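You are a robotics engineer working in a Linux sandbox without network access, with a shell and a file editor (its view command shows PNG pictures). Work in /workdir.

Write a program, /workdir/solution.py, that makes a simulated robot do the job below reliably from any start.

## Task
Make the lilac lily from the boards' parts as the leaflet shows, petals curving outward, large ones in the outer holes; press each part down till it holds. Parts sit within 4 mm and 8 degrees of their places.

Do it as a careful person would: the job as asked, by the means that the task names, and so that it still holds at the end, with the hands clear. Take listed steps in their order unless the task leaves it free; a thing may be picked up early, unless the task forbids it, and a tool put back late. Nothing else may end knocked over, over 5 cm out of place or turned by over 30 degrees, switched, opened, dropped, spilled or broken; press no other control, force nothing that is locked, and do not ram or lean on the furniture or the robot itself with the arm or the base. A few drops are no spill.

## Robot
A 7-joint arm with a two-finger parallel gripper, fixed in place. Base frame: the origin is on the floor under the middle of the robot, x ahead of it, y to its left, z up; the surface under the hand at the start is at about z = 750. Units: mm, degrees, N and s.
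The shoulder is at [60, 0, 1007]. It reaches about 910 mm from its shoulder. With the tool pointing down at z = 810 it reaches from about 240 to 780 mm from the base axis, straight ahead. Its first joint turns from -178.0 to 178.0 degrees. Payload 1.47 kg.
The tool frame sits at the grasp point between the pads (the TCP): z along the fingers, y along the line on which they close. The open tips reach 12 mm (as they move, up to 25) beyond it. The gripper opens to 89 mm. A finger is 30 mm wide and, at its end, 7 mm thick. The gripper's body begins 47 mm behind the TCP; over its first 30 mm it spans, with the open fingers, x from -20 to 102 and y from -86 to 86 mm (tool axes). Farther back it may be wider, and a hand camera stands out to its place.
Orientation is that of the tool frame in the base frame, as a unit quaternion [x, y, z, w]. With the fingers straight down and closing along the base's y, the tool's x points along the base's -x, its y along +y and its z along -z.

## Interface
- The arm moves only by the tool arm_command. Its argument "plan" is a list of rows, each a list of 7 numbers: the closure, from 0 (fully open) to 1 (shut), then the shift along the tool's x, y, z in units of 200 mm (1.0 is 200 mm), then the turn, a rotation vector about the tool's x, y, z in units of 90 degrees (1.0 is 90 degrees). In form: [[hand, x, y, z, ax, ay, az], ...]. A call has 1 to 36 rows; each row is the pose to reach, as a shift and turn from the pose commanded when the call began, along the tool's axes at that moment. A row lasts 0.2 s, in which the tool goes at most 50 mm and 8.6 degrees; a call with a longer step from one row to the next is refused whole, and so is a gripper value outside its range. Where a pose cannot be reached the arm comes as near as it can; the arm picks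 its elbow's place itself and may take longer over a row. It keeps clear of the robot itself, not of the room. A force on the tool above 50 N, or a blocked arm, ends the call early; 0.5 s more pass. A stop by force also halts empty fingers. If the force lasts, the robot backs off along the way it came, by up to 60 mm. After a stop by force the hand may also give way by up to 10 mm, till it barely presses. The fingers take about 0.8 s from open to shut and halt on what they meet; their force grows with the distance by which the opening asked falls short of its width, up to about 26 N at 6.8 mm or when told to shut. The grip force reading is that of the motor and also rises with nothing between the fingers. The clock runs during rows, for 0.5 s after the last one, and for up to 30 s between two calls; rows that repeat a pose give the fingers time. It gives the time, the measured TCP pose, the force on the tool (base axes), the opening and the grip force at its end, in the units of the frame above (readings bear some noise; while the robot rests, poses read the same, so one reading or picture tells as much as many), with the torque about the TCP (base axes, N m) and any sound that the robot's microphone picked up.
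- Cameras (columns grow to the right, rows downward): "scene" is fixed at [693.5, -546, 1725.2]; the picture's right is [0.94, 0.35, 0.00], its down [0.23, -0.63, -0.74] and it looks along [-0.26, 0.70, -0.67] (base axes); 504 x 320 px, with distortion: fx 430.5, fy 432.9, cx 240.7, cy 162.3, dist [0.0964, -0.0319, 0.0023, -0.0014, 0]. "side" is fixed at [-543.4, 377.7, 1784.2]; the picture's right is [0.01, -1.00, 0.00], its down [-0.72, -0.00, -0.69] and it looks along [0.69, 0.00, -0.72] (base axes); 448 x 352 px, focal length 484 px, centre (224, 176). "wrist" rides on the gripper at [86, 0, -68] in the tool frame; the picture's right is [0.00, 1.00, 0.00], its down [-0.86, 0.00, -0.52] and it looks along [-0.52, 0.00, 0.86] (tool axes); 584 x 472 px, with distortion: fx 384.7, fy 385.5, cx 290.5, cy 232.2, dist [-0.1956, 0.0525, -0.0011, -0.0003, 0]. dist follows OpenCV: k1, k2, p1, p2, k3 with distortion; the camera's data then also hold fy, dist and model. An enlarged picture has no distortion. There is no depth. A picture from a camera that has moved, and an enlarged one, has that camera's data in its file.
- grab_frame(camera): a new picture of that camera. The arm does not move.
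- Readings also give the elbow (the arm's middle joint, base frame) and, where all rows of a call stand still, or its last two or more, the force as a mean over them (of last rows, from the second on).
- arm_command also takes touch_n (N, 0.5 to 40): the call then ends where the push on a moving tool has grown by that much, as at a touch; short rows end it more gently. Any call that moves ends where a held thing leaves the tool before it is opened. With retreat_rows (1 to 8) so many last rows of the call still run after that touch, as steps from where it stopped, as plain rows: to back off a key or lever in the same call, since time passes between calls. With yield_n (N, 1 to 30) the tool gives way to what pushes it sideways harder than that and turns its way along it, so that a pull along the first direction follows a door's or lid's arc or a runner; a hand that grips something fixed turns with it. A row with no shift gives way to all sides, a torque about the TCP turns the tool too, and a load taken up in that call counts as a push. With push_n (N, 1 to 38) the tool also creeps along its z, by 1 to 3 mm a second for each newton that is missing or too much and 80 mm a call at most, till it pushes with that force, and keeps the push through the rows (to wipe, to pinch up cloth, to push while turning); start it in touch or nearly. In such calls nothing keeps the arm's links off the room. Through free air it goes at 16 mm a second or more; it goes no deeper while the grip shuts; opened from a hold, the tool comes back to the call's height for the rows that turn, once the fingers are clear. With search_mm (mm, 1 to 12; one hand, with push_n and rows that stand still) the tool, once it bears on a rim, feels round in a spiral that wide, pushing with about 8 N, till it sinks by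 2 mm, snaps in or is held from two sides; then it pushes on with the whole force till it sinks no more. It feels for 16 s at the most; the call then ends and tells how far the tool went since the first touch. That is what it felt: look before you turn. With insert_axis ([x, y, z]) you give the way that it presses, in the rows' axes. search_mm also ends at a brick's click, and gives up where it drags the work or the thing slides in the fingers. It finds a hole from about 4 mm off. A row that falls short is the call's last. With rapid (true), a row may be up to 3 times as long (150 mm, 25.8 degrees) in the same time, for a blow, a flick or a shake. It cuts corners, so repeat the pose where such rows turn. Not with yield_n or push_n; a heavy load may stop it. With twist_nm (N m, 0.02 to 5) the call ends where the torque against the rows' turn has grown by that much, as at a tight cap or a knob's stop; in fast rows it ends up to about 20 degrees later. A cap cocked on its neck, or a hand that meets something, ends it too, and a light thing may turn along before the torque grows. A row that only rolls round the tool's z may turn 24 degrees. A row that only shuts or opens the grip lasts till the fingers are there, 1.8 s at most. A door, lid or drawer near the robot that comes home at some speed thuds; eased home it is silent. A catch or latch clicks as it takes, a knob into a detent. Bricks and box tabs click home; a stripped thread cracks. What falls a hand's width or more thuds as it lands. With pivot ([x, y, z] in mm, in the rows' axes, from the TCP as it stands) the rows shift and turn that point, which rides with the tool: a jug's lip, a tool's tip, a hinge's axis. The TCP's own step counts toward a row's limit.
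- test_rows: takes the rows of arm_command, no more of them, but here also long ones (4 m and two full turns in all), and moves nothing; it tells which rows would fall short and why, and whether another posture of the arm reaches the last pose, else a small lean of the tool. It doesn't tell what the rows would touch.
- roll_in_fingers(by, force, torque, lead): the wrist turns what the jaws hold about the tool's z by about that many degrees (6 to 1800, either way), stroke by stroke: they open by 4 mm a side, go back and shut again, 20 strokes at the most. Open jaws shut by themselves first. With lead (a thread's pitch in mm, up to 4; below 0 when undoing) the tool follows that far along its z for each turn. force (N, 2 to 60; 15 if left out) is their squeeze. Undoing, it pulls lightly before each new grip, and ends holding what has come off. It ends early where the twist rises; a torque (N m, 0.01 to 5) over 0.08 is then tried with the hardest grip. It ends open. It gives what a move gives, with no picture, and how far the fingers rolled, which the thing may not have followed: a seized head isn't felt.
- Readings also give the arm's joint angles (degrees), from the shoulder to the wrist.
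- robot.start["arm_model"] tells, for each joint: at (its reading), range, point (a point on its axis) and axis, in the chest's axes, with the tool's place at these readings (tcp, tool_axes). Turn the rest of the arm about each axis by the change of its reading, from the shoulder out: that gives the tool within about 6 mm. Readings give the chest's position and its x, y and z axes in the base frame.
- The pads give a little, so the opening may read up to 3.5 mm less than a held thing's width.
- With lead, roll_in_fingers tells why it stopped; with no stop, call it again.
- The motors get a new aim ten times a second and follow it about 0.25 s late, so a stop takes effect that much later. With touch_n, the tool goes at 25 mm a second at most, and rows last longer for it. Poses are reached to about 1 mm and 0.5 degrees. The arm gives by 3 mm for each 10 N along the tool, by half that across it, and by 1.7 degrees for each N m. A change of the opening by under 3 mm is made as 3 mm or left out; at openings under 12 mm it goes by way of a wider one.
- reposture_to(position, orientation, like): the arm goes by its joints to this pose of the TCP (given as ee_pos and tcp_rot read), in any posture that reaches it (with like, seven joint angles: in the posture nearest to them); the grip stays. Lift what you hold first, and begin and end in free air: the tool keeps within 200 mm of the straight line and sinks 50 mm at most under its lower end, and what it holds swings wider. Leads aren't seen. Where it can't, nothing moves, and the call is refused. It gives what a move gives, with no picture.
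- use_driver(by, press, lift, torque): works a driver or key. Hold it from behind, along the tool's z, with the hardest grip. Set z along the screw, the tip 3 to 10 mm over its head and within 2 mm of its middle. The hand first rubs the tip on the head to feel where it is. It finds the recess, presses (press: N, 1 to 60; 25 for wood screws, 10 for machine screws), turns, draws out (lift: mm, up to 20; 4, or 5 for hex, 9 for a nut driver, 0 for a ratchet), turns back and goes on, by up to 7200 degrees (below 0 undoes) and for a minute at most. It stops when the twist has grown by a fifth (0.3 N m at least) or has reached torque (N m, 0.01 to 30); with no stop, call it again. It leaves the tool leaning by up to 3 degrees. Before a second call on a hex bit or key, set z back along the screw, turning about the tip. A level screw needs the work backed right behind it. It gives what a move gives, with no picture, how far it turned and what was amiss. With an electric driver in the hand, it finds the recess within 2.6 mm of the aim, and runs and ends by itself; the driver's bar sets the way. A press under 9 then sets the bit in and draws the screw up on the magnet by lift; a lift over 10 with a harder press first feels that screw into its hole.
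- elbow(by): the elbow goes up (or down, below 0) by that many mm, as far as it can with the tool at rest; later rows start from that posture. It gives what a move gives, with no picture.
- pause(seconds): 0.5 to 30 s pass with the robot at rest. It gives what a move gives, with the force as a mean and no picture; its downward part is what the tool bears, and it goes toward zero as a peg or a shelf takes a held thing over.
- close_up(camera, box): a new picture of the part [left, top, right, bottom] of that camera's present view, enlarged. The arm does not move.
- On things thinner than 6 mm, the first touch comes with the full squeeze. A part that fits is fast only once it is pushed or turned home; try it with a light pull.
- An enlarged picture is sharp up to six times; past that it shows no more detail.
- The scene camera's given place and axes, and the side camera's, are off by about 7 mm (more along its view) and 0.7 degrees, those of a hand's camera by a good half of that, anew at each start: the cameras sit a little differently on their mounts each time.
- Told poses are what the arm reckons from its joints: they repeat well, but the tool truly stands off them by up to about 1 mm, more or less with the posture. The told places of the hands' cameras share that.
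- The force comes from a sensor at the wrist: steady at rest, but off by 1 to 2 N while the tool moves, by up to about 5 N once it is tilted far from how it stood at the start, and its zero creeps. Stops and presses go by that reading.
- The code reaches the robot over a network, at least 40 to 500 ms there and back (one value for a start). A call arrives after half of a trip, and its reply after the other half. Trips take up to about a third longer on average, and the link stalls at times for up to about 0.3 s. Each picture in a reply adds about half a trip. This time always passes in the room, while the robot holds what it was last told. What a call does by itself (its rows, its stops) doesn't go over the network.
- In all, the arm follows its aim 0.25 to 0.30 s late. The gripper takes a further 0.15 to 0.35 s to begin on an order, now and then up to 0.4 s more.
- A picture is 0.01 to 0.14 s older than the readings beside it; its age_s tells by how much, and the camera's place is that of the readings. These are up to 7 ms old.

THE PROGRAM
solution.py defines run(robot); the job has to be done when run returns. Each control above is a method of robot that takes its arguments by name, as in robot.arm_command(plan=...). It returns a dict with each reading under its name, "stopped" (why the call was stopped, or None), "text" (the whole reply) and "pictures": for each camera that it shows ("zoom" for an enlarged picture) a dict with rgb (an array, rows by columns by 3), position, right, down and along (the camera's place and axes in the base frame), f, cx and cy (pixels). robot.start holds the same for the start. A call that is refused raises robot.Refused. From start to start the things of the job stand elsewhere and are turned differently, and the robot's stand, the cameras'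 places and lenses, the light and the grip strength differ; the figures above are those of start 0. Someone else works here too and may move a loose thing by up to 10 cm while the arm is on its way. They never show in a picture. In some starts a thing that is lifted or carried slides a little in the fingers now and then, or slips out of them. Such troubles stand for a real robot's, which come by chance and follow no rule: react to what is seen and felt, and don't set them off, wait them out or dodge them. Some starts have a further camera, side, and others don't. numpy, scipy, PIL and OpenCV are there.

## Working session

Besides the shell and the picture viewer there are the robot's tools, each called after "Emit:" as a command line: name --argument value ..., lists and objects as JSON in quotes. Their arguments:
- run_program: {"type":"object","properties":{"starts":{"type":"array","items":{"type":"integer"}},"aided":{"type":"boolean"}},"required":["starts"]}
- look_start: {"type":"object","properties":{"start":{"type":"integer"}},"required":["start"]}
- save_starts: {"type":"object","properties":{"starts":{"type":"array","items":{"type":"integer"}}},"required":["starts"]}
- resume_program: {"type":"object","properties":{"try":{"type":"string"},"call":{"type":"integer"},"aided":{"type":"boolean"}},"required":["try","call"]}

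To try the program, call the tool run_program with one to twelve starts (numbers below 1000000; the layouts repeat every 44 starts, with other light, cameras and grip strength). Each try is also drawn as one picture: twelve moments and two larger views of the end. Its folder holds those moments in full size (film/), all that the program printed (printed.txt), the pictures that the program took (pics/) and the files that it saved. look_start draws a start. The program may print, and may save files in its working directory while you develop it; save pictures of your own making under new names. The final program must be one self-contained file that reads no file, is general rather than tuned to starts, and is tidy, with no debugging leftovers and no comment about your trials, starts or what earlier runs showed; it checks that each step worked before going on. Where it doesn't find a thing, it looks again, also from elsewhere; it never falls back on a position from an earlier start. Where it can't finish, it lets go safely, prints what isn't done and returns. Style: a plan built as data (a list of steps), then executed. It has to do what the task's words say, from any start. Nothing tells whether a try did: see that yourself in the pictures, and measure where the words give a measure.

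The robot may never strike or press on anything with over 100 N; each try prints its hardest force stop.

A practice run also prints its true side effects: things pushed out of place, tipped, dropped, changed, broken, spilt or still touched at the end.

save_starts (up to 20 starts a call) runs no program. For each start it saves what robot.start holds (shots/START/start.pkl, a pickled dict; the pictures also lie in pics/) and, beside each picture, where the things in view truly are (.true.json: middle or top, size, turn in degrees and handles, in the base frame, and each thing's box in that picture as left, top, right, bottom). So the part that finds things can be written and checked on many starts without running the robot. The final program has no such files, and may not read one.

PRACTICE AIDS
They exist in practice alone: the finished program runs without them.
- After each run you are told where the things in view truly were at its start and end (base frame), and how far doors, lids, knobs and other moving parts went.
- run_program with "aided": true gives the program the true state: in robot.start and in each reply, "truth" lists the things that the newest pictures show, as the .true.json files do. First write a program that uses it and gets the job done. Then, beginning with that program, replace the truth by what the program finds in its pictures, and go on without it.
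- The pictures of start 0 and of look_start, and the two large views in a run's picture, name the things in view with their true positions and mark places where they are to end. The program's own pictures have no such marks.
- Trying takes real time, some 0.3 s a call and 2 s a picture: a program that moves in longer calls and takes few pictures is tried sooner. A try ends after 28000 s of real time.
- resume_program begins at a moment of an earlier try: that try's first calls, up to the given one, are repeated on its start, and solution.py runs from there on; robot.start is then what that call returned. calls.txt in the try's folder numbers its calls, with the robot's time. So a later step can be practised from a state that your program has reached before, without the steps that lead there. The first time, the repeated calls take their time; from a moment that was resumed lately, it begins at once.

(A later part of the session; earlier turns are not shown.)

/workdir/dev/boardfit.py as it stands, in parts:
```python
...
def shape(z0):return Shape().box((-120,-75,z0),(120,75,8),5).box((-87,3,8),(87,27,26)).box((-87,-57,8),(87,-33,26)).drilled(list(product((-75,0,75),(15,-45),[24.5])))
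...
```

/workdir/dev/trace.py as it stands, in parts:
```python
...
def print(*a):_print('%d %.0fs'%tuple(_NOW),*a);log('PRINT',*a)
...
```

Emit:
run_program --starts '[42,43,103800,465897,82898,48921,199622,795446,430221,765301,479727,138337]'

```text
start 42: the program ran to its end; ended at 1008 s after 747 calls; force stops 0; side effects: none; picture: runs/046_start42/film.png
truly, at the start (base frame, mm): iron stem holder middle [479.0, 186.0, 775.0], turned 99.0 degrees; green leaf pair middle [721.0, 45.0, 770.0], turned -117.0 degrees; large lily petal middle [141.0, 407.0, 757.0], turned 130.0 degrees; large lily petal middle [293.0, 433.0, 760.0], turned -165.0 degrees; large lily petal middle [335.0, 288.0, 765.0], turned 69.0 degrees; small lily petal middle [191.0, 310.0, 760.0], turned -63.0 degrees; small lily petal middle [228.0, 521.0, 755.0], turned 28.0 degrees; small lily petal middle [297.0, 207.0, 753.0], turned -126.0 degrees; taped lily stem middle [583.0, 72.0, 828.0], turned -27.0 degrees; green lily calyx middle [555.0, 20.0, 777.0], turned 163.0 degrees; white lily stamen bunch middle [689.0, -65.0, 811.0], turned -27.0 degrees; petal board middle [279.0, 336.0, 763.0], turned -45.0 degrees; lily leaflet middle [602.0, 426.0, 926.0], turned -49.0 degrees; green floral tape roll middle [222.0, 640.0, 756.0], turned -45.0 degrees; pink pipe cleaner flower middle [408.0, 593.0, 769.0], turned -39.0 degrees
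truly, at the end (base frame, mm): iron stem holder middle [479.0, 187.0, 775.0], turned 99.0 degrees; green leaf pair middle [479.0, 187.0, 857.0], turned -120.0 degrees; large lily petal middle [437.0, 211.0, 955.0], turned 60.0 degrees; large lily petal middle [521.0, 212.0, 955.0], turned -59.0 degrees; large lily petal middle [479.0, 138.0, 955.0], turned -180.0 degrees; small lily petal middle [502.0, 173.0, 961.0], turned -120.0 degrees; small lily petal middle [455.0, 173.0, 961.0], turned 121.0 degrees; small lily petal middle [479.0, 214.0, 961.0], turned -1.0 degrees; taped lily stem middle [479.0, 187.0, 840.0], turned -24.0 degrees; green lily calyx middle [479.0, 187.0, 915.0], turned -180.0 degrees; white lily stamen bunch middle [479.0, 187.0, 970.0], turned -7.0 degrees; lily leaflet middle [602.0, 426.0, 926.0], turned -49.0 degrees; stem board middle [644.0, 2.0, 768.0], turned -27.0 degrees
The lily is complete.

start 43: the program ran to its end; ended at 1130 s after 753 calls; force stops 0; side effects: none; picture: runs/046_start43/film.png
truly, at the start (base frame, mm): iron stem holder middle [401.0, 359.0, 775.0], turned -38.0 degrees; green leaf pair middle [496.0, 263.0, 762.0], turned 40.0 degrees; large lily petal middle [152.0, 612.0, 756.0], turned -62.0 degrees; large lily petal middle [236.0, 319.0, 757.0], turned 1.0 degrees; large lily petal middle [318.0, 478.0, 759.0], turned -18.0 degrees; small lily petal middle [87.0, 535.0, 768.0], turned -39.0 degrees; small lily petal middle [161.0, 420.0, 768.0], turned 47.0 degrees; small lily petal middle [13.0, 570.0, 753.0], turned -163.0 degrees; taped lily stem middle [581.0, 211.0, 828.0], turned -46.0 degrees; green lily calyx middle [663.0, 166.0, 777.0], turned -19.0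 degrees; white lily stamen bunch middle [638.0, 48.0, 811.0], turned -46.0 degrees; stem board middle [618.0, 126.0, 768.0], turned -46.0 degrees
truly, at the end (base frame, mm): iron stem holder middle [401.0, 359.0, 775.0], turned -38.0 degrees; green leaf pair middle [401.0, 360.0, 857.0], turned 54.0 degrees; large lily petal middle [356.0, 341.0, 955.0], turned 112.0 degrees; large lily petal middle [407.0, 408.0, 955.0], turned -8.0 degrees; large lily petal middle [440.0, 330.0, 955.0], turned -128.0 degrees; small lily petal middle [398.0, 333.0, 961.0], turned 172.0 degrees; small lily petal middle [426.0, 370.0, 961.0], turned -68.0 degrees; small lily petal middle [379.0, 376.0, 961.0], turned 51.0 degrees; taped lily stem middle [401.0, 359.0, 840.0], turned -46.0 degrees; green lily calyx middle [401.0, 359.0, 915.0], turned -5.0 degrees; white lily stamen bunch middle [401.0, 359.0, 970.0], turned -38.0 degrees; petal board middle [232.0, 489.0, 763.0], turned -39.0 degrees; lily leaflet middle [564.0, 634.0, 926.0], turned -41.0 degrees
truly, parts that move: glue gun trigger turns from 0 (shut) to 22 (open) degrees: -0 at the start, -0 to -0 on the way, -0 at the end
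The lily is complete.

start 103800: the program ran to its end; ended at 787 s after 718 calls; force stops 0; side effects: none; picture: runs/046_start103800/film.png
truly, at the start (base frame, mm): iron stem holder middle [631.0, 309.0, 775.0], turned 133.0 degrees; green leaf pair middle [882.0, 77.0, 762.0], turned 106.0 degrees; large lily petal middle [344.0, 566.0, 777.0], turned -51.0 degrees; large lily petal middle [395.0, 431.0, 796.0], turned -43.0 degrees; large lily petal middle [452.0, 346.0, 760.0], turned 1.0 degrees; small lily petal middle [205.0, 418.0, 757.0], turned -54.0 degrees; small lily petal middle [300.0, 310.0, 768.0], turned 50.0 degrees; small lily petal middle [287.0, 467.0, 758.0], turned -129.0 degrees; taped lily stem middle [686.0, 139.0, 828.0], turned -45.0 degrees; green lily calyx middle [725.0, 52.0, 777.0], turned 92.0 degrees; white lily stamen bunch middle [744.0, -24.0, 811.0], turned -45.0 degrees; stem board middle [723.0, 54.0, 768.0], turned -45.0 degrees
truly, at the end (base frame, mm): iron stem holder middle [632.0, 310.0, 775.0], turned 133.0 degrees; green leaf pair middle [631.0, 309.0, 857.0], turned 56.0 degrees; large lily petal middle [673.0, 283.0, 955.0], turned -122.0 degrees; large lily petal middle [588.0, 287.0, 955.0], turned 118.0 degrees; large lily petal middle [634.0, 358.0, 955.0], turned -2.0 degrees; small lily petal middle [656.0, 322.0, 961.0], turned -62.0 degrees; small lily petal middle [630.0, 282.0, 961.0], turned 177.0 degrees; small lily petal middle [609.0, 324.0, 961.0], turned 57.0 degrees; taped lily stem middle [632.0, 310.0, 840.0], turned -48.0 degrees; green lily calyx middle [632.0, 310.0, 915.0], turned 117.0 degrees; white lily stamen bunch middle [632.0, 310.0, 970.0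], turned -17.0 degrees
truly, parts that move: glue gun switch turns from -12 (shut) to 12 (open) degrees: 12 at the start, 12 to 12 on the way, 12 at the end
The lily is complete.

start 465897: the program ran to its end; ended at 1131 s after 980 calls; force stops 0; side effects: none; picture: runs/046_start465897/film.png
truly, at the start (base frame, mm): iron stem holder middle [474.0, -27.0, 775.0], turned 117.0 degrees; green leaf pair middle [509.0, -288.0, 770.0], turned -95.0 degrees; large lily petal middle [431.0, 273.0, 765.0], turned 14.0 degrees; large lily petal middle [309.0, 271.0, 757.0], turned -172.0 degrees; large lily petal middle [491.0, 191.0, 759.0], turned -110.0 degrees; small lily petal middle [457.0, 369.0, 753.0], turned 51.0 degrees; small lily petal middle [310.0, 357.0, 753.0], turned -36.0 degrees; small lily petal middle [325.0, 63.0, 753.0], turned -171.0 degrees; taped lily stem middle [481.0, -182.0, 828.0], turned -89.0 degrees; green lily calyx middle [337.0, -310.0, 769.0], turned 92.0 degrees; white lily stamen bunch middle [410.0, -339.0, 811.0], turned -89.0 degrees; petal board middle [396.0, 246.0, 763.0], turned -85.0 degrees; green floral tape roll middle [560.0, 495.0, 756.0], turned -90.0 degrees
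truly, at the end (base frame, mm): iron stem holder middle [474.0, -27.0, 775.0], turned 117.0 degrees; green leaf pair middle [474.0, -26.0, 857.0], turned -91.0 degrees; large lily petal middle [500.0, 15.0, 955.0], turned -32.0 degrees; large lily petal middle [498.0, -70.0, 955.0], turned -152.0 degrees; large lily petal middle [426.0, -27.0, 955.0], turned 90.0 degrees; small lily petal middle [502.0, -28.0, 961.0], turned -92.0 degrees; small lily petal middle [461.0, -50.0, 961.0], turned 149.0 degrees; small lily petal middle [461.0, -3.0, 961.0], turned 29.0 degrees; taped lily stem middle [474.0, -27.0, 840.0], turned -84.0 degrees; green lily calyx middle [474.0, -27.0, 915.0], turned 90.0 degrees; white lily stamen bunch middle [474.0, -27.0, 970.0], turned -82.0 degrees; lily leaflet middle [725.0, 112.0, 926.0], turned -91.0 degrees; stem board middle [449.0, -269.0, 768.0], turned -89.0 degrees
truly, parts that move: glue gun trigger turns from 0 (shut) to 22 (open) degrees: -0 at the start, -0 to -0 on the way, -0 at the end
large petal: it was not where it had been seen
small petal: it has turned in the fingers
small petal: it was not where it had been seen
small petal: it is not in the fingers
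small petal: it is not in the fingers
The lily is complete.

start 82898: the program ran to its end; ended at 945 s after 845 calls; force stops 0; side effects: none; picture: runs/046_start82898/film.png
truly, at the start (base frame, mm): iron stem holder middle [452.0, 334.0, 775.0], turned 82.0 degrees; green leaf pair middle [636.0, 104.0, 770.0], turned 79.0 degrees; large lily petal middle [202.0, 473.0, 765.0], turned 68.0 degrees; large lily petal middle [277.0, 488.0, 760.0], turned -143.0 degrees; large lily petal middle [317.0, 417.0, 766.0], turned 4.0 degrees; small lily petal middle [212.0, 303.0, 753.0], turned 59.0 degrees; small lily petal middle [127.0, 392.0, 757.0], turned -171.0 degrees; small lily petal middle [280.0, 289.0, 753.0], turned -70.0 degrees; taped lily stem middle [513.0, 201.0, 828.0], turned -48.0 degrees; green lily calyx middle [457.0, 150.0, 777.0], turned -155.0 degrees; white lily stamen bunch middle [562.0, 35.0, 811.0], turned -48.0 degrees; stem board middle [546.0, 114.0, 768.0], turned -48.0 degrees
truly, at the end (base frame, mm): iron stem holder middle [452.0, 334.0, 775.0], turned 82.0 degrees; green leaf pair middle [452.0, 334.0, 857.0], turned 89.0 degrees; large lily petal middle [480.0, 375.0, 955.0], turned -35.0 degrees; large lily petal middle [404.0, 338.0, 955.0], turned 85.0 degrees; large lily petal middle [473.0, 290.0, 955.0], turned -156.0 degrees; small lily petal middle [437.0, 312.0, 961.0], turned 145.0 degrees; small lily petal middle [479.0, 332.0, 961.0], turned -95.0 degrees; small lily petal middle [440.0, 359.0, 961.0], turned 26.0 degrees; taped lily stem middle [452.0, 334.0, 840.0], turned -45.0 degrees; green lily calyx middle [452.0, 334.0, 915.0], turned -153.0 degrees; white lily stamen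 bunch middle [452.0, 334.0, 970.0], turned -3.0 degrees; stem board middle [545.0, 114.0, 768.0], turned -48.0 degrees
truly, parts that move: glue gun switch turns from -12 (shut) to 12 (open) degrees: 12 at the start, 12 to 12 on the way, 12 at the end
small petal: it did not find the hole
small petal: it could not be lined up
small petal: it has turned in the fingers
The lily is complete.

start 48921: the program ran to its end; ended at 764 s after 689 calls; force stops 0; side effects: none; picture: runs/046_start48921/film.png
truly, at the start (base frame, mm): iron stem holder middle [539.0, 45.0, 775.0], turned -65.0 degrees; green leaf pair middle [622.0, -213.0, 770.0], turned -131.0 degrees; large lily petal middle [547.0, 361.0, 760.0], turned 44.0 degrees; large lily petal middle [393.0, 477.0, 757.0], turned -65.0 degrees; large lily petal middle [606.0, 254.0, 777.0], turned -1.0 degrees; small lily petal middle [397.0, 368.0, 753.0], turned 168.0 degrees; small lily petal middle [412.0, 271.0, 759.0], turned -135.0 degrees; small lily petal middle [395.0, 182.0, 753.0], turned -154.0 degrees; taped lily stem middle [622.0, -132.0, 828.0], turned -98.0 degrees; green lily calyx middle [432.0, -356.0, 769.0], turned 99.0 degrees; white lily stamen bunch middle [526.0, -276.0, 811.0], turned -98.0 degrees; petal board middle [485.0, 290.0, 763.0], turned -90.0 degrees; lily leaflet middle [836.0, 149.0, 926.0], turned -96.0 degrees; green floral tape roll middle [660.0, 545.0, 756.0], turned -90.0 degrees
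truly, at the end (base frame, mm): iron stem holder middle [539.0, 45.0, 775.0], turned -65.0 degrees; green leaf pair middle [539.0, 46.0, 857.0], turned -137.0 degrees; large lily petal middle [553.0, 92.0, 955.0], turned -17.0 degrees; large lily petal middle [491.0, 35.0, 955.0], turned 102.0 degrees; large lily petal middle [572.0, 10.0, 955.0], turned -137.0 degrees; small lily petal middle [565.0, 52.0, 961.0], turned -77.0 degrees; small lily petal middle [520.0, 65.0, 961.0], turned 43.0 degrees; small lily petal middle [531.0, 20.0, 961.0], turned 162.0 degrees; taped lily stem middle [539.0, 45.0, 840.0], turned -87.0 degrees; green lily calyx middle [539.0, 45.0, 915.0], turned 103.0 degrees; white lily stamen bunch middle [539.0, 45.0, 970.0], turned -27.0 degrees; lily leaflet middle [836.0, 149.0, 926.0], turned -96.0 degrees; stem board middle [575.0, -213.0, 768.0], turned -98.0 degrees
truly, parts that move: glue gun switch turns from -12 (shut) to 12 (open) degrees: 12 at the start, 12 to 12 on the way, 12 at the end; glue gun trigger turns from 0 (shut) to 22 (open) degrees: -0 at the start, -0 to -0 on the way, -0 at the end
small petal: its seat has been moved
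The lily is complete.

start 199622: the program ran to its end; ended at 1039 s after 746 calls; force stops 0; side effects: none; picture: runs/046_start199622/film.png
truly, at the start (base frame, mm): iron stem holder middle [419.0, 416.0, 775.0], turned 74.0 degrees; green leaf pair middle [556.0, 165.0, 770.0], turned 46.0 degrees; large lily petal middle [150.0, 637.0, 761.0], turned 45.0 degrees; large lily petal middle [203.0, 376.0, 757.0], turned -104.0 degrees; large lily petal middle [89.0, 476.0, 759.0], turned -99.0 degrees; small lily petal middle [22.0, 598.0, 753.0], turned 147.0 degrees; small lily petal middle [236.0, 537.0, 761.0], turned -117.0 degrees; small lily petal middle [50.0, 496.0, 757.0], turned 71.0 degrees; taped lily stem middle [509.0, 225.0, 828.0], turned -21.0 degrees; green lily calyx middle [439.0, 179.0, 769.0], turned -147.0 degrees; white lily stamen bunch middle [629.0, 101.0, 811.0], turned -21.0 degrees; petal board middle [159.0, 521.0, 763.0], turned -38.0 degrees
truly, at the end (base frame, mm): iron stem holder middle [419.0, 416.0, 775.0], turned 74.0 degrees; green leaf pair middle [419.0, 416.0, 857.0], turned 53.0 degrees; large lily petal middle [459.0, 387.0, 955.0], turned -125.0 degrees; large lily petal middle [375.0, 396.0, 955.0], turned 114.0 degrees; large lily petal middle [424.0, 464.0, 955.0], turned -5.0 degrees; small lily petal middle [444.0, 427.0, 961.0], turned -66.0 degrees; small lily petal middle [398.0, 432.0, 961.0], turned 51.0 degrees; small lily petal middle [416.0, 389.0, 961.0], turned 173.0 degrees; taped lily stem middle [419.0, 416.0, 840.0], turned -23.0 degrees; green lily calyx middle [419.0, 416.0, 915.0], turned 113.0 degrees; white lily stamen bunch middle [419.0, 416.0, 970.0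], turned -3.0 degrees; lily leaflet middle [530.0, 655.0, 926.0], turned -47.0 degrees
large petal: it is caught
small petal: it was not where it had been seen
The lily is complete.

start 795446: the program ran to its end; ended at 797 s after 603 calls; force stops 0; side effects: none; picture: runs/046_start795446/film.png
truly, at the start (base frame, mm): iron stem holder middle [484.0, 394.0, 775.0], turned -148.0 degrees; green leaf pair middle [487.0, 141.0, 762.0], turned -24.0 degrees; large lily petal middle [195.0, 636.0, 757.0], turned 111.0 degrees; large lily petal middle [106.0, 452.0, 761.0], turned -166.0 degrees; large lily petal middle [358.0, 498.0, 757.0], turned 85.0 degrees; small lily petal middle [242.0, 535.0, 760.0], turned -156.0 degrees; small lily petal middle [320.0, 359.0, 753.0], turned 4.0 degrees; small lily petal middle [185.0, 438.0, 767.0], turned 123.0 degrees; taped lily stem middle [580.0, 294.0, 828.0], turned -31.0 degrees; green lily calyx middle [684.0, 205.0, 777.0], turned 64.0 degrees; white lily stamen bunch middle [676.0, 150.0, 811.0], turned -31.0 degrees; petal board middle [208.0, 477.0, 763.0], turned -45.0 degrees
truly, at the end (base frame, mm): iron stem holder middle [510.0, 395.0, 775.0], turned -120.0 degrees; green leaf pair middle [509.0, 395.0, 857.0], turned -26.0 degrees; large lily petal middle [511.0, 443.0, 955.0], turned -1.0 degrees; large lily petal middle [551.0, 369.0, 955.0], turned -122.0 degrees; large lily petal middle [467.0, 372.0, 955.0], turned 118.0 degrees; small lily petal middle [508.0, 367.0, 961.0], turned 176.0 degrees; small lily petal middle [534.0, 407.0, 961.0], turned -61.0 degrees; small lily petal middle [486.0, 409.0, 961.0], turned 59.0 degrees; taped lily stem middle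 [510.0, 395.0, 840.0], turned -3.0 degrees; green lily calyx middle [510.0, 395.0, 915.0], turned 118.0 degrees; white lily stamen bunch middle [510.0, 395.0, 970.0], turned 38.0 degrees; stem board middle [637.0, 221.0, 768.0], turned -31.0 degrees
The lily is complete.

start 430221: the program ran to its end; ended at 991 s after 921 calls; force stops 0; side effects: none; picture: runs/046_start430221/film.png
truly, at the start (base frame, mm): iron stem holder middle [477.0, -137.0, 775.0], turned 63.0 degrees; green leaf pair middle [334.0, -585.0, 762.0], turned 167.0 degrees; large lily petal middle [433.0, 256.0, 757.0], turned 94.0 degrees; large lily petal middle [479.0, 9.0, 757.0], turned -7.0 degrees; large lily petal middle [449.0, 185.0, 760.0], turned -41.0 degrees; small lily petal middle [315.0, 158.0, 757.0], turned 162.0 degrees; small lily petal middle [312.0, -128.0, 753.0], turned -168.0 degrees; small lily petal middle [332.0, 85.0, 766.0], turned 109.0 degrees; taped lily stem middle [461.0, -284.0, 828.0], turned -88.0 degrees; green lily calyx middle [503.0, -441.0, 777.0], turned 47.0 degrees; white lily stamen bunch middle [392.0, -443.0, 811.0], turned -88.0 degrees; petal board middle [386.0, 103.0, 763.0], turned -90.0 degrees; green floral tape roll middle [560.0, 345.0, 756.0], turned -90.0 degrees; lily leaflet middle [706.0, -62.0, 926.0], turned -86.0 degrees; pink pipe cleaner flower middle [658.0, 180.0, 769.0], turned -84.0 degrees
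truly, at the end (base frame, mm): iron stem holder middle [477.0, -137.0, 775.0], turned 63.0 degrees; green leaf pair middle [478.0, -137.0, 857.0], turned -166.0 degrees; large lily petal middle [513.0, -104.0, 955.0], turned -47.0 degrees; large lily petal middle [431.0, -123.0, 955.0], turned 73.0 degrees; large lily petal middle [490.0, -184.0, 955.0], turned -165.0 degrees; small lily petal middle [458.0, -156.0, 961.0], turned 133.0 degrees; small lily petal middle [471.0, -111.0, 961.0], turned 15.0 degrees; small lily petal middle [503.0, -145.0, 961.0], turned -107.0 degrees; taped lily stem middle [477.0, -137.0, 840.0], turned -95.0 degrees; green lily calyx middle [477.0, -137.0, 915.0], turned 74.0 degrees; white lily stamen bunch middle [477.0, -137.0, 970.0], turned -108.0 degrees; lily leaflet middle [706.0, -62.0, 926.0], turned -86.0 degrees; petal board middle [388.0, 104.0, 763.0], turned -89.0 degrees
large petal: it was not where it had been seen
large petal: it did not find the hole
stamen bunch: it was not where it had been seen
The lily is complete.

start 765301: the program ran to its end; ended at 1013 s after 866 calls; force stops 0; side effects: none; picture: runs/046_start765301/film.png
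truly, at the start (base frame, mm): iron stem holder middle [466.0, -249.0, 775.0], turned -10.0 degrees; green leaf pair middle [525.0, -527.0, 770.0], turned -131.0 degrees; large lily petal middle [440.0, 84.0, 796.0], turned -85.0 degrees; large lily petal middle [446.0, 9.0, 796.0], turned -85.0 degrees; large lily petal middle [409.0, -56.0, 765.0], turned 14.0 degrees; small lily petal middle [388.0, 199.0, 753.0], turned 51.0 degrees; small lily petal middle [295.0, 43.0, 768.0], turned -166.0 degrees; small lily petal middle [289.0, 2.0, 753.0], turned -158.0 degrees; taped lily stem middle [506.0, -414.0, 828.0], turned -93.0 degrees; green lily calyx middle [399.0, -512.0, 777.0], turned 69.0 degrees; white lily stamen bunch middle [424.0, -566.0, 811.0], turned -93.0 degrees; petal board middle [398.0, 5.0, 763.0], turned -85.0 degrees; lily leaflet middle [701.0, -112.0, 926.0], turned -89.0 degrees; green floral tape roll middle [560.0, 295.0, 756.0], turned -90.0 degrees; pink pipe cleaner flower middle [658.0, 130.0, 769.0], turned -84.0 degrees
truly, at the end (base frame, mm): iron stem holder middle [466.0, -249.0, 775.0], turned -11.0 degrees; green leaf pair middle [466.0, -249.0, 857.0], turned -122.0 degrees; large lily petal middle [423.0, -273.0, 955.0], turned 120.0 degrees; large lily petal middle [466.0, -200.0, 955.0], turned -1.0 degrees; large lily petal middle [507.0, -274.0, 955.0], turned -120.0 degrees; small lily petal middle [465.0, -276.0, 961.0], turned -179.0 degrees; small lily petal middle [442.0, -235.0, 961.0], turned 58.0 degrees; small lily petal middle [489.0, -236.0, 961.0], turned -62.0 degrees; taped lily stem middle [466.0, -249.0, 840.0], turned -86.0 degrees; green lily calyx middle [466.0, -249.0, 915.0], turned -1.0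 degrees; white lily stamen bunch middle [466.0, -249.0, 970.0], turned 12.0 degrees; lily leaflet middle [701.0, -112.0, 926.0], turned -89.0 degrees; stem board middle [469.0, -496.0, 768.0], turned -94.0 degrees
truly, parts that move: glue gun switch turns from -12 (shut) to 12 (open) degrees: 12 at the start, 12 to 12 on the way, 12 at the end; glue gun trigger turns from 0 (shut) to 22 (open) degrees: -0 at the start, -0 to -0 on the way, -0 at the end
large petal: it did not find the hole
The lily is complete.

start 479727: the program ran to its end; ended at 1760 s after 1093 calls; force stops 0; side effects: none; picture: runs/046_start479727/film.png
truly, at the start (base frame, mm): iron stem holder middle [531.0, -185.0, 775.0], turned 81.0 degrees; green leaf pair middle [517.0, -556.0, 762.0], turned 11.0 degrees; large lily petal middle [290.0, 126.0, 761.0], turned 143.0 degrees; large lily petal middle [388.0, -206.0, 757.0], turned -126.0 degrees; large lily petal middle [448.0, -23.0, 759.0], turned -70.0 degrees; small lily petal middle [467.0, 67.0, 761.0], turned -16.0 degrees; small lily petal middle [348.0, 184.0, 773.0], turned -153.0 degrees; small lily petal middle [329.0, 1.0, 763.0], turned -69.0 degrees; taped lily stem middle [406.0, -407.0, 828.0], turned -73.0 degrees; green lily calyx middle [522.0, -301.0, 769.0], turned -128.0 degrees; white lily stamen bunch middle [382.0, -578.0, 811.0], turned -73.0 degrees; petal board middle [396.0, 53.0, 763.0], turned -89.0 degrees; lily leaflet middle [761.0, -87.0, 926.0], turned -91.0 degrees
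truly, at the end (base frame, mm): iron stem holder middle [531.0, -187.0, 775.0], turned 78.0 degrees; green leaf pair middle [531.0, -187.0, 857.0], turned -8.0 degrees; large lily petal middle [571.0, -215.0, 955.0], turned -123.0 degrees; large lily petal middle [537.0, -139.0, 955.0], turned -7.0 degrees; large lily petal middle [486.0, -206.0, 955.0], turned 113.0 degrees; small lily petal middle [528.0, -214.0, 961.0], turned 174.0 degrees; small lily petal middle [556.0, -176.0, 961.0], turned -65.0 degrees; small lily petal middle [509.0, -171.0, 961.0], turned 55.0 degrees; taped lily stem middle [531.0, -187.0, 840.0], turned -75.0 degrees; green lily calyx middle [531.0, -187.0, 915.0], turned -127.0 degrees; white lily stamen bunch middle [531.0, -187.0, 970.0], turned -90.0 degrees; lily leaflet middle [761.0, -87.0, 926.0], turned -91.0 degrees; petal board middle [395.0, 53.0, 763.0], turned -88.0 degrees
truly, parts that move: glue gun trigger turns from 0 (shut) to 22 (open) degrees: -0 at the start, -0 to -0 on the way, -0 at the end
large petal: it has turned in the fingers
large petal: it did not snap in
large petal: it has turned in the fingers
small petal: it is not in the fingers
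small petal: it has turned in the fingers
small petal: it has turned in the fingers
The lily is complete.

start 138337: the program ran to its end; ended at 1153 s after 983 calls; force stops 0; side effects: none; picture: runs/046_start138337/film.png
truly, at the start (base frame, mm): iron stem holder middle [588.0, 317.0, 775.0], turned -131.0 degrees; green leaf pair middle [524.0, 173.0, 762.0], turned -123.0 degrees; large lily petal middle [258.0, 564.0, 762.0], turned -160.0 degrees; large lily petal middle [378.0, 464.0, 757.0], turned 71.0 degrees; large lily petal middle [413.0, 434.0, 757.0], turned -141.0 degrees; small lily petal middle [155.0, 477.0, 753.0], turned 149.0 degrees; small lily petal middle [289.0, 281.0, 753.0], turned -112.0 degrees; small lily petal middle [200.0, 352.0, 753.0], turned 48.0 degrees; taped lily stem middle [660.0, 177.0, 828.0], turned -53.0 degrees; green lily calyx middle [568.0, 1.0, 769.0], turned -118.0 degrees; white lily stamen bunch middle [695.0, 8.0, 811.0], turned -53.0 degrees; petal board middle [279.0, 407.0, 763.0], turned -45.0 degrees
truly, at the end (base frame, mm): iron stem holder middle [588.0, 317.0, 775.0], turned -130.0 degrees; green leaf pair middle [589.0, 317.0, 857.0], turned -133.0 degrees; large lily petal middle [598.0, 364.0, 955.0], turned -12.0 degrees; large lily petal middle [541.0, 302.0, 955.0], turned 107.0 degrees; large lily petal middle [624.0, 284.0, 955.0], turned -133.0 degrees; small lily petal middle [568.0, 335.0, 961.0], turned 46.0 degrees; small lily petal middle [614.0, 324.0, 961.0], turned -75.0 degrees; small lily petal middle [582.0, 290.0, 961.0], turned 168.0 degrees; taped lily stem middle [588.0, 317.0, 840.0], turned -52.0 degrees; green lily calyx middle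 [588.0, 317.0, 915.0], turned -133.0 degrees; white lily stamen bunch middle [588.0, 317.0, 970.0], turned -9.0 degrees; petal board middle [285.0, 405.0, 763.0], turned -45.0 degrees; lily leaflet middle [632.0, 562.0, 926.0], turned -42.0 degrees
small petal: it was not where it had been seen
small petal: it could not be lined up
small petal: it has turned in the fingers
small petal: it is not in the fingers
small petal: it is not in the fingers
The lily is complete.
```

```bash
cd /workdir; ls runs | grep 046; ls runs/046_start795446; ls runs/046_start795446/pics | head -100; cat runs/046_start795446/printed.txt; wc -l runs/046_start795446/calls.txt
```

```text
046_start103800
046_start138337
046_start199622
046_start42
046_start43
046_start430221
046_start465897
046_start479727
046_start48921
046_start765301
046_start795446
046_start82898
calls.txt
film
film.png
pics
printed.txt
solution.py
000_scene.json
000_scene.png
000_side.json
000_side.png
000_wrist.json
000_wrist.png
002_zoom.json
002_zoom.png
005_zoom.json
005_zoom.png
007_zoom.json
007_zoom.png
010_zoom.json
010_zoom.png
012_zoom.json
012_zoom.png
015_zoom.json
015_zoom.png
016_zoom.json
016_zoom.png
017_zoom.json
017_zoom.png
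018_zoom.json
018_zoom.png
019_zoom.json
019_zoom.png
021_zoom.json
021_zoom.png
024_zoom.json
024_zoom.png
026_zoom.json
026_zoom.png
027_zoom.json
027_zoom.png
028_zoom.json
028_zoom.png
029_zoom.json
029_zoom.png
030_zoom.json
030_zoom.png
033_zoom.json
033_zoom.png
034_zoom.json
034_zoom.png
035_zoom.json
035_zoom.png
045_zoom.json
045_zoom.png
046_zoom.json
046_zoom.png
047_zoom.json
047_zoom.png
048_zoom.json
048_zoom.png
049_zoom.json
049_zoom.png
051_zoom.json
051_zoom.png
052_zoom.json
052_zoom.png
053_zoom.json
053_zoom.png
057_zoom.json
057_zoom.png
058_zoom.json
058_zoom.png
059_zoom.json
059_zoom.png
073_zoom.json
073_zoom.png
074_zoom.json
074_zoom.png
075_zoom.json
075_zoom.png
085_zoom.json
085_zoom.png
086_zoom.json
086_zoom.png
087_zoom.json
087_zoom.png
088_zoom.json
088_zoom.png
089_zoom.json
089_zoom.png
093_zoom.json
093_zoom.png
094_zoom.json
094_zoom.png
095_zoom.json
095_zoom.png
098_zoom.json
098_zoom.png
100_zoom.json
100_zoom.png
101_zoom.json
101_zoom.png
107_zoom.json
107_zoom.png
108_zoom.json
108_zoom.png
The lily is complete.
602 runs/046_start795446/calls.txt
```

View /workdir/runs/046_start795446/film.png

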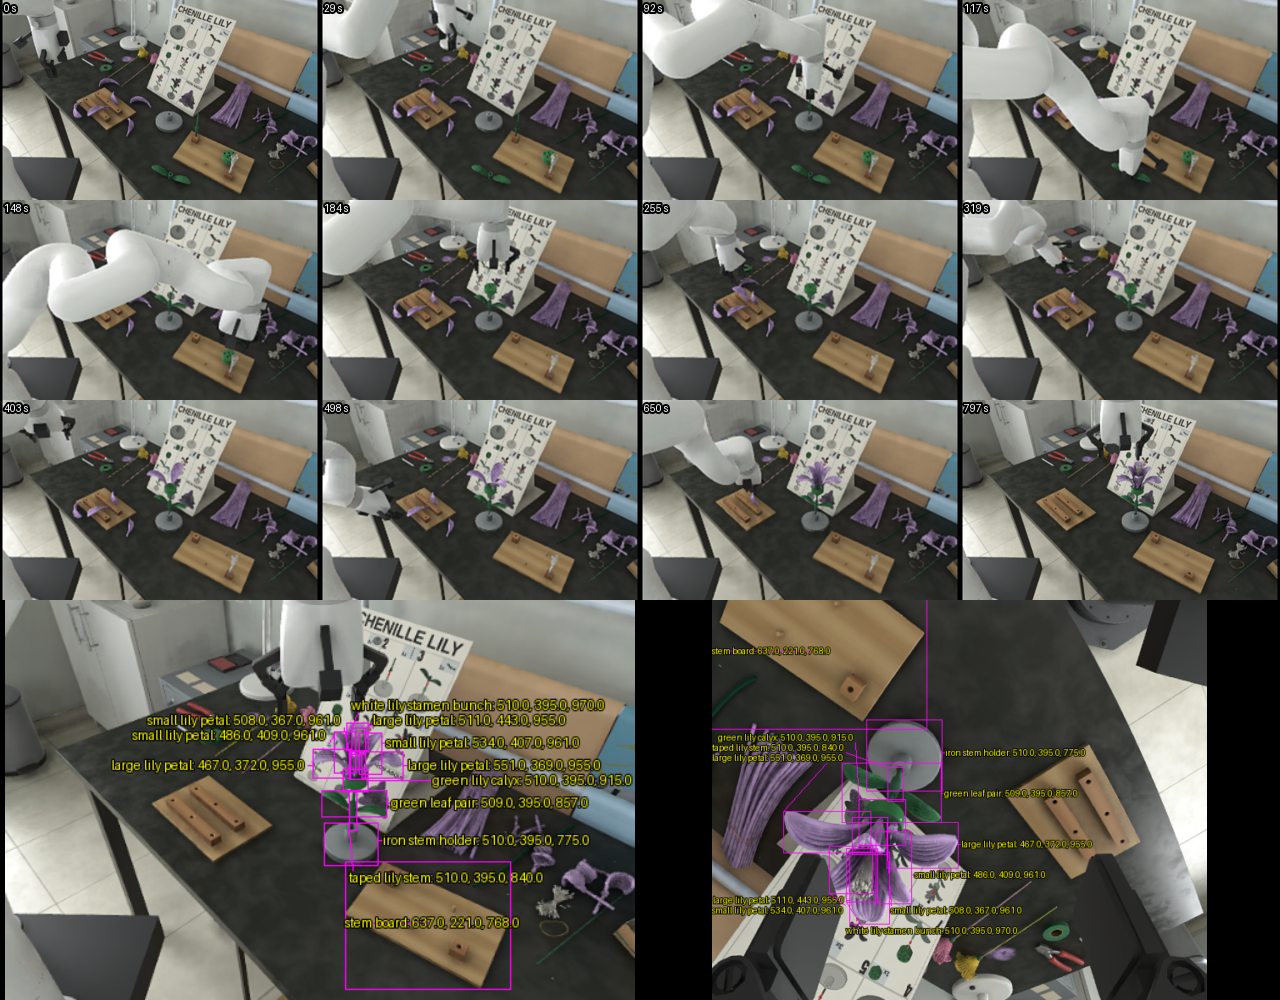

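```bash
cd /workdir; head -30 runs/046_start795446/calls.txt | cut -c1-250; ls runs/046_start795446/film; cat runs/046_start795446/pics/027_zoom.json
```

```text
1 3.1 s reposture_to
2 3.3 s close_up
3 5.2 s reposture_to
4 5.4 s close_up
5 7.3 s reposture_to
6 7.6 s close_up
7 12.4 s reposture_to
8 12.6 s close_up
9 15.7 s reposture_to
10 15.9 s close_up
11 22.1 s reposture_to
12 22.3 s close_up
13 22.6 s close_up
14 22.9 s close_up
15 23.3 s close_up
16 23.7 s close_up
17 26.1 s reposture_to
18 26.3 s close_up
19 29.4 s reposture_to
20 29.7 s close_up
21 32.2 s reposture_to
22 32.4 s close_up
23 32.8 s close_up
24 33.1 s close_up
25 33.5 s close_up
26 33.8 s close_up
27 66.3 s reposture_to
28 66.6 s close_up
29 66.9 s close_up
30 67.2 s close_up
00_0s.png
01_29s.png
02_92s.png
03_117s.png
04_148s.png
05_184s.png
06_255s.png
07_319s.png
08_403s.png
09_498s.png
10_650s.png
11_797s.png
{"position": [447.8, -332.5, 1474.4], "right": [0.9986, 0.0521, 0.0], "down": [0.0337, -0.6465, -0.7622], "along": [-0.0397, 0.7612, -0.6474], "f": 812.5, "cx": 409.7, "cy": 141.9, "age_s": 0.059}
```

```bash
cd /workdir; python - <<'E'
import cv2,glob,numpy as np
fs=sorted(glob.glob('runs/046_start795446/film/*.png'))
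ims=[cv2.imread(f) for f in fs]
print(ims[0].shape)
h,w=ims[0].shape[:2]
s=w/318
cx,cy=int(169*s),int(105*s)
r=int(50*s)
t=[]
for f,im in zip(fs,ims):
    c=cv2.resize(im[cy-r:cy+r,cx-r:cx+r],(400,400),interpolation=cv2.INTER_CUBIC)
    cv2.line(c,(200,0),(200,400),(0,0,255),1); cv2.line(c,(0,265),(400,265),(0,0,255),1)
    cv2.putText(c,f.split('/')[-1],(5,20),0,0.6,(0,255,255),2)
    t.append(c)
cv2.imwrite('view/m.png',np.vstack([np.hstack(t[i:i+4]) for i in (0,4,8)]))
E
```

```text
(400, 640, 3)
```

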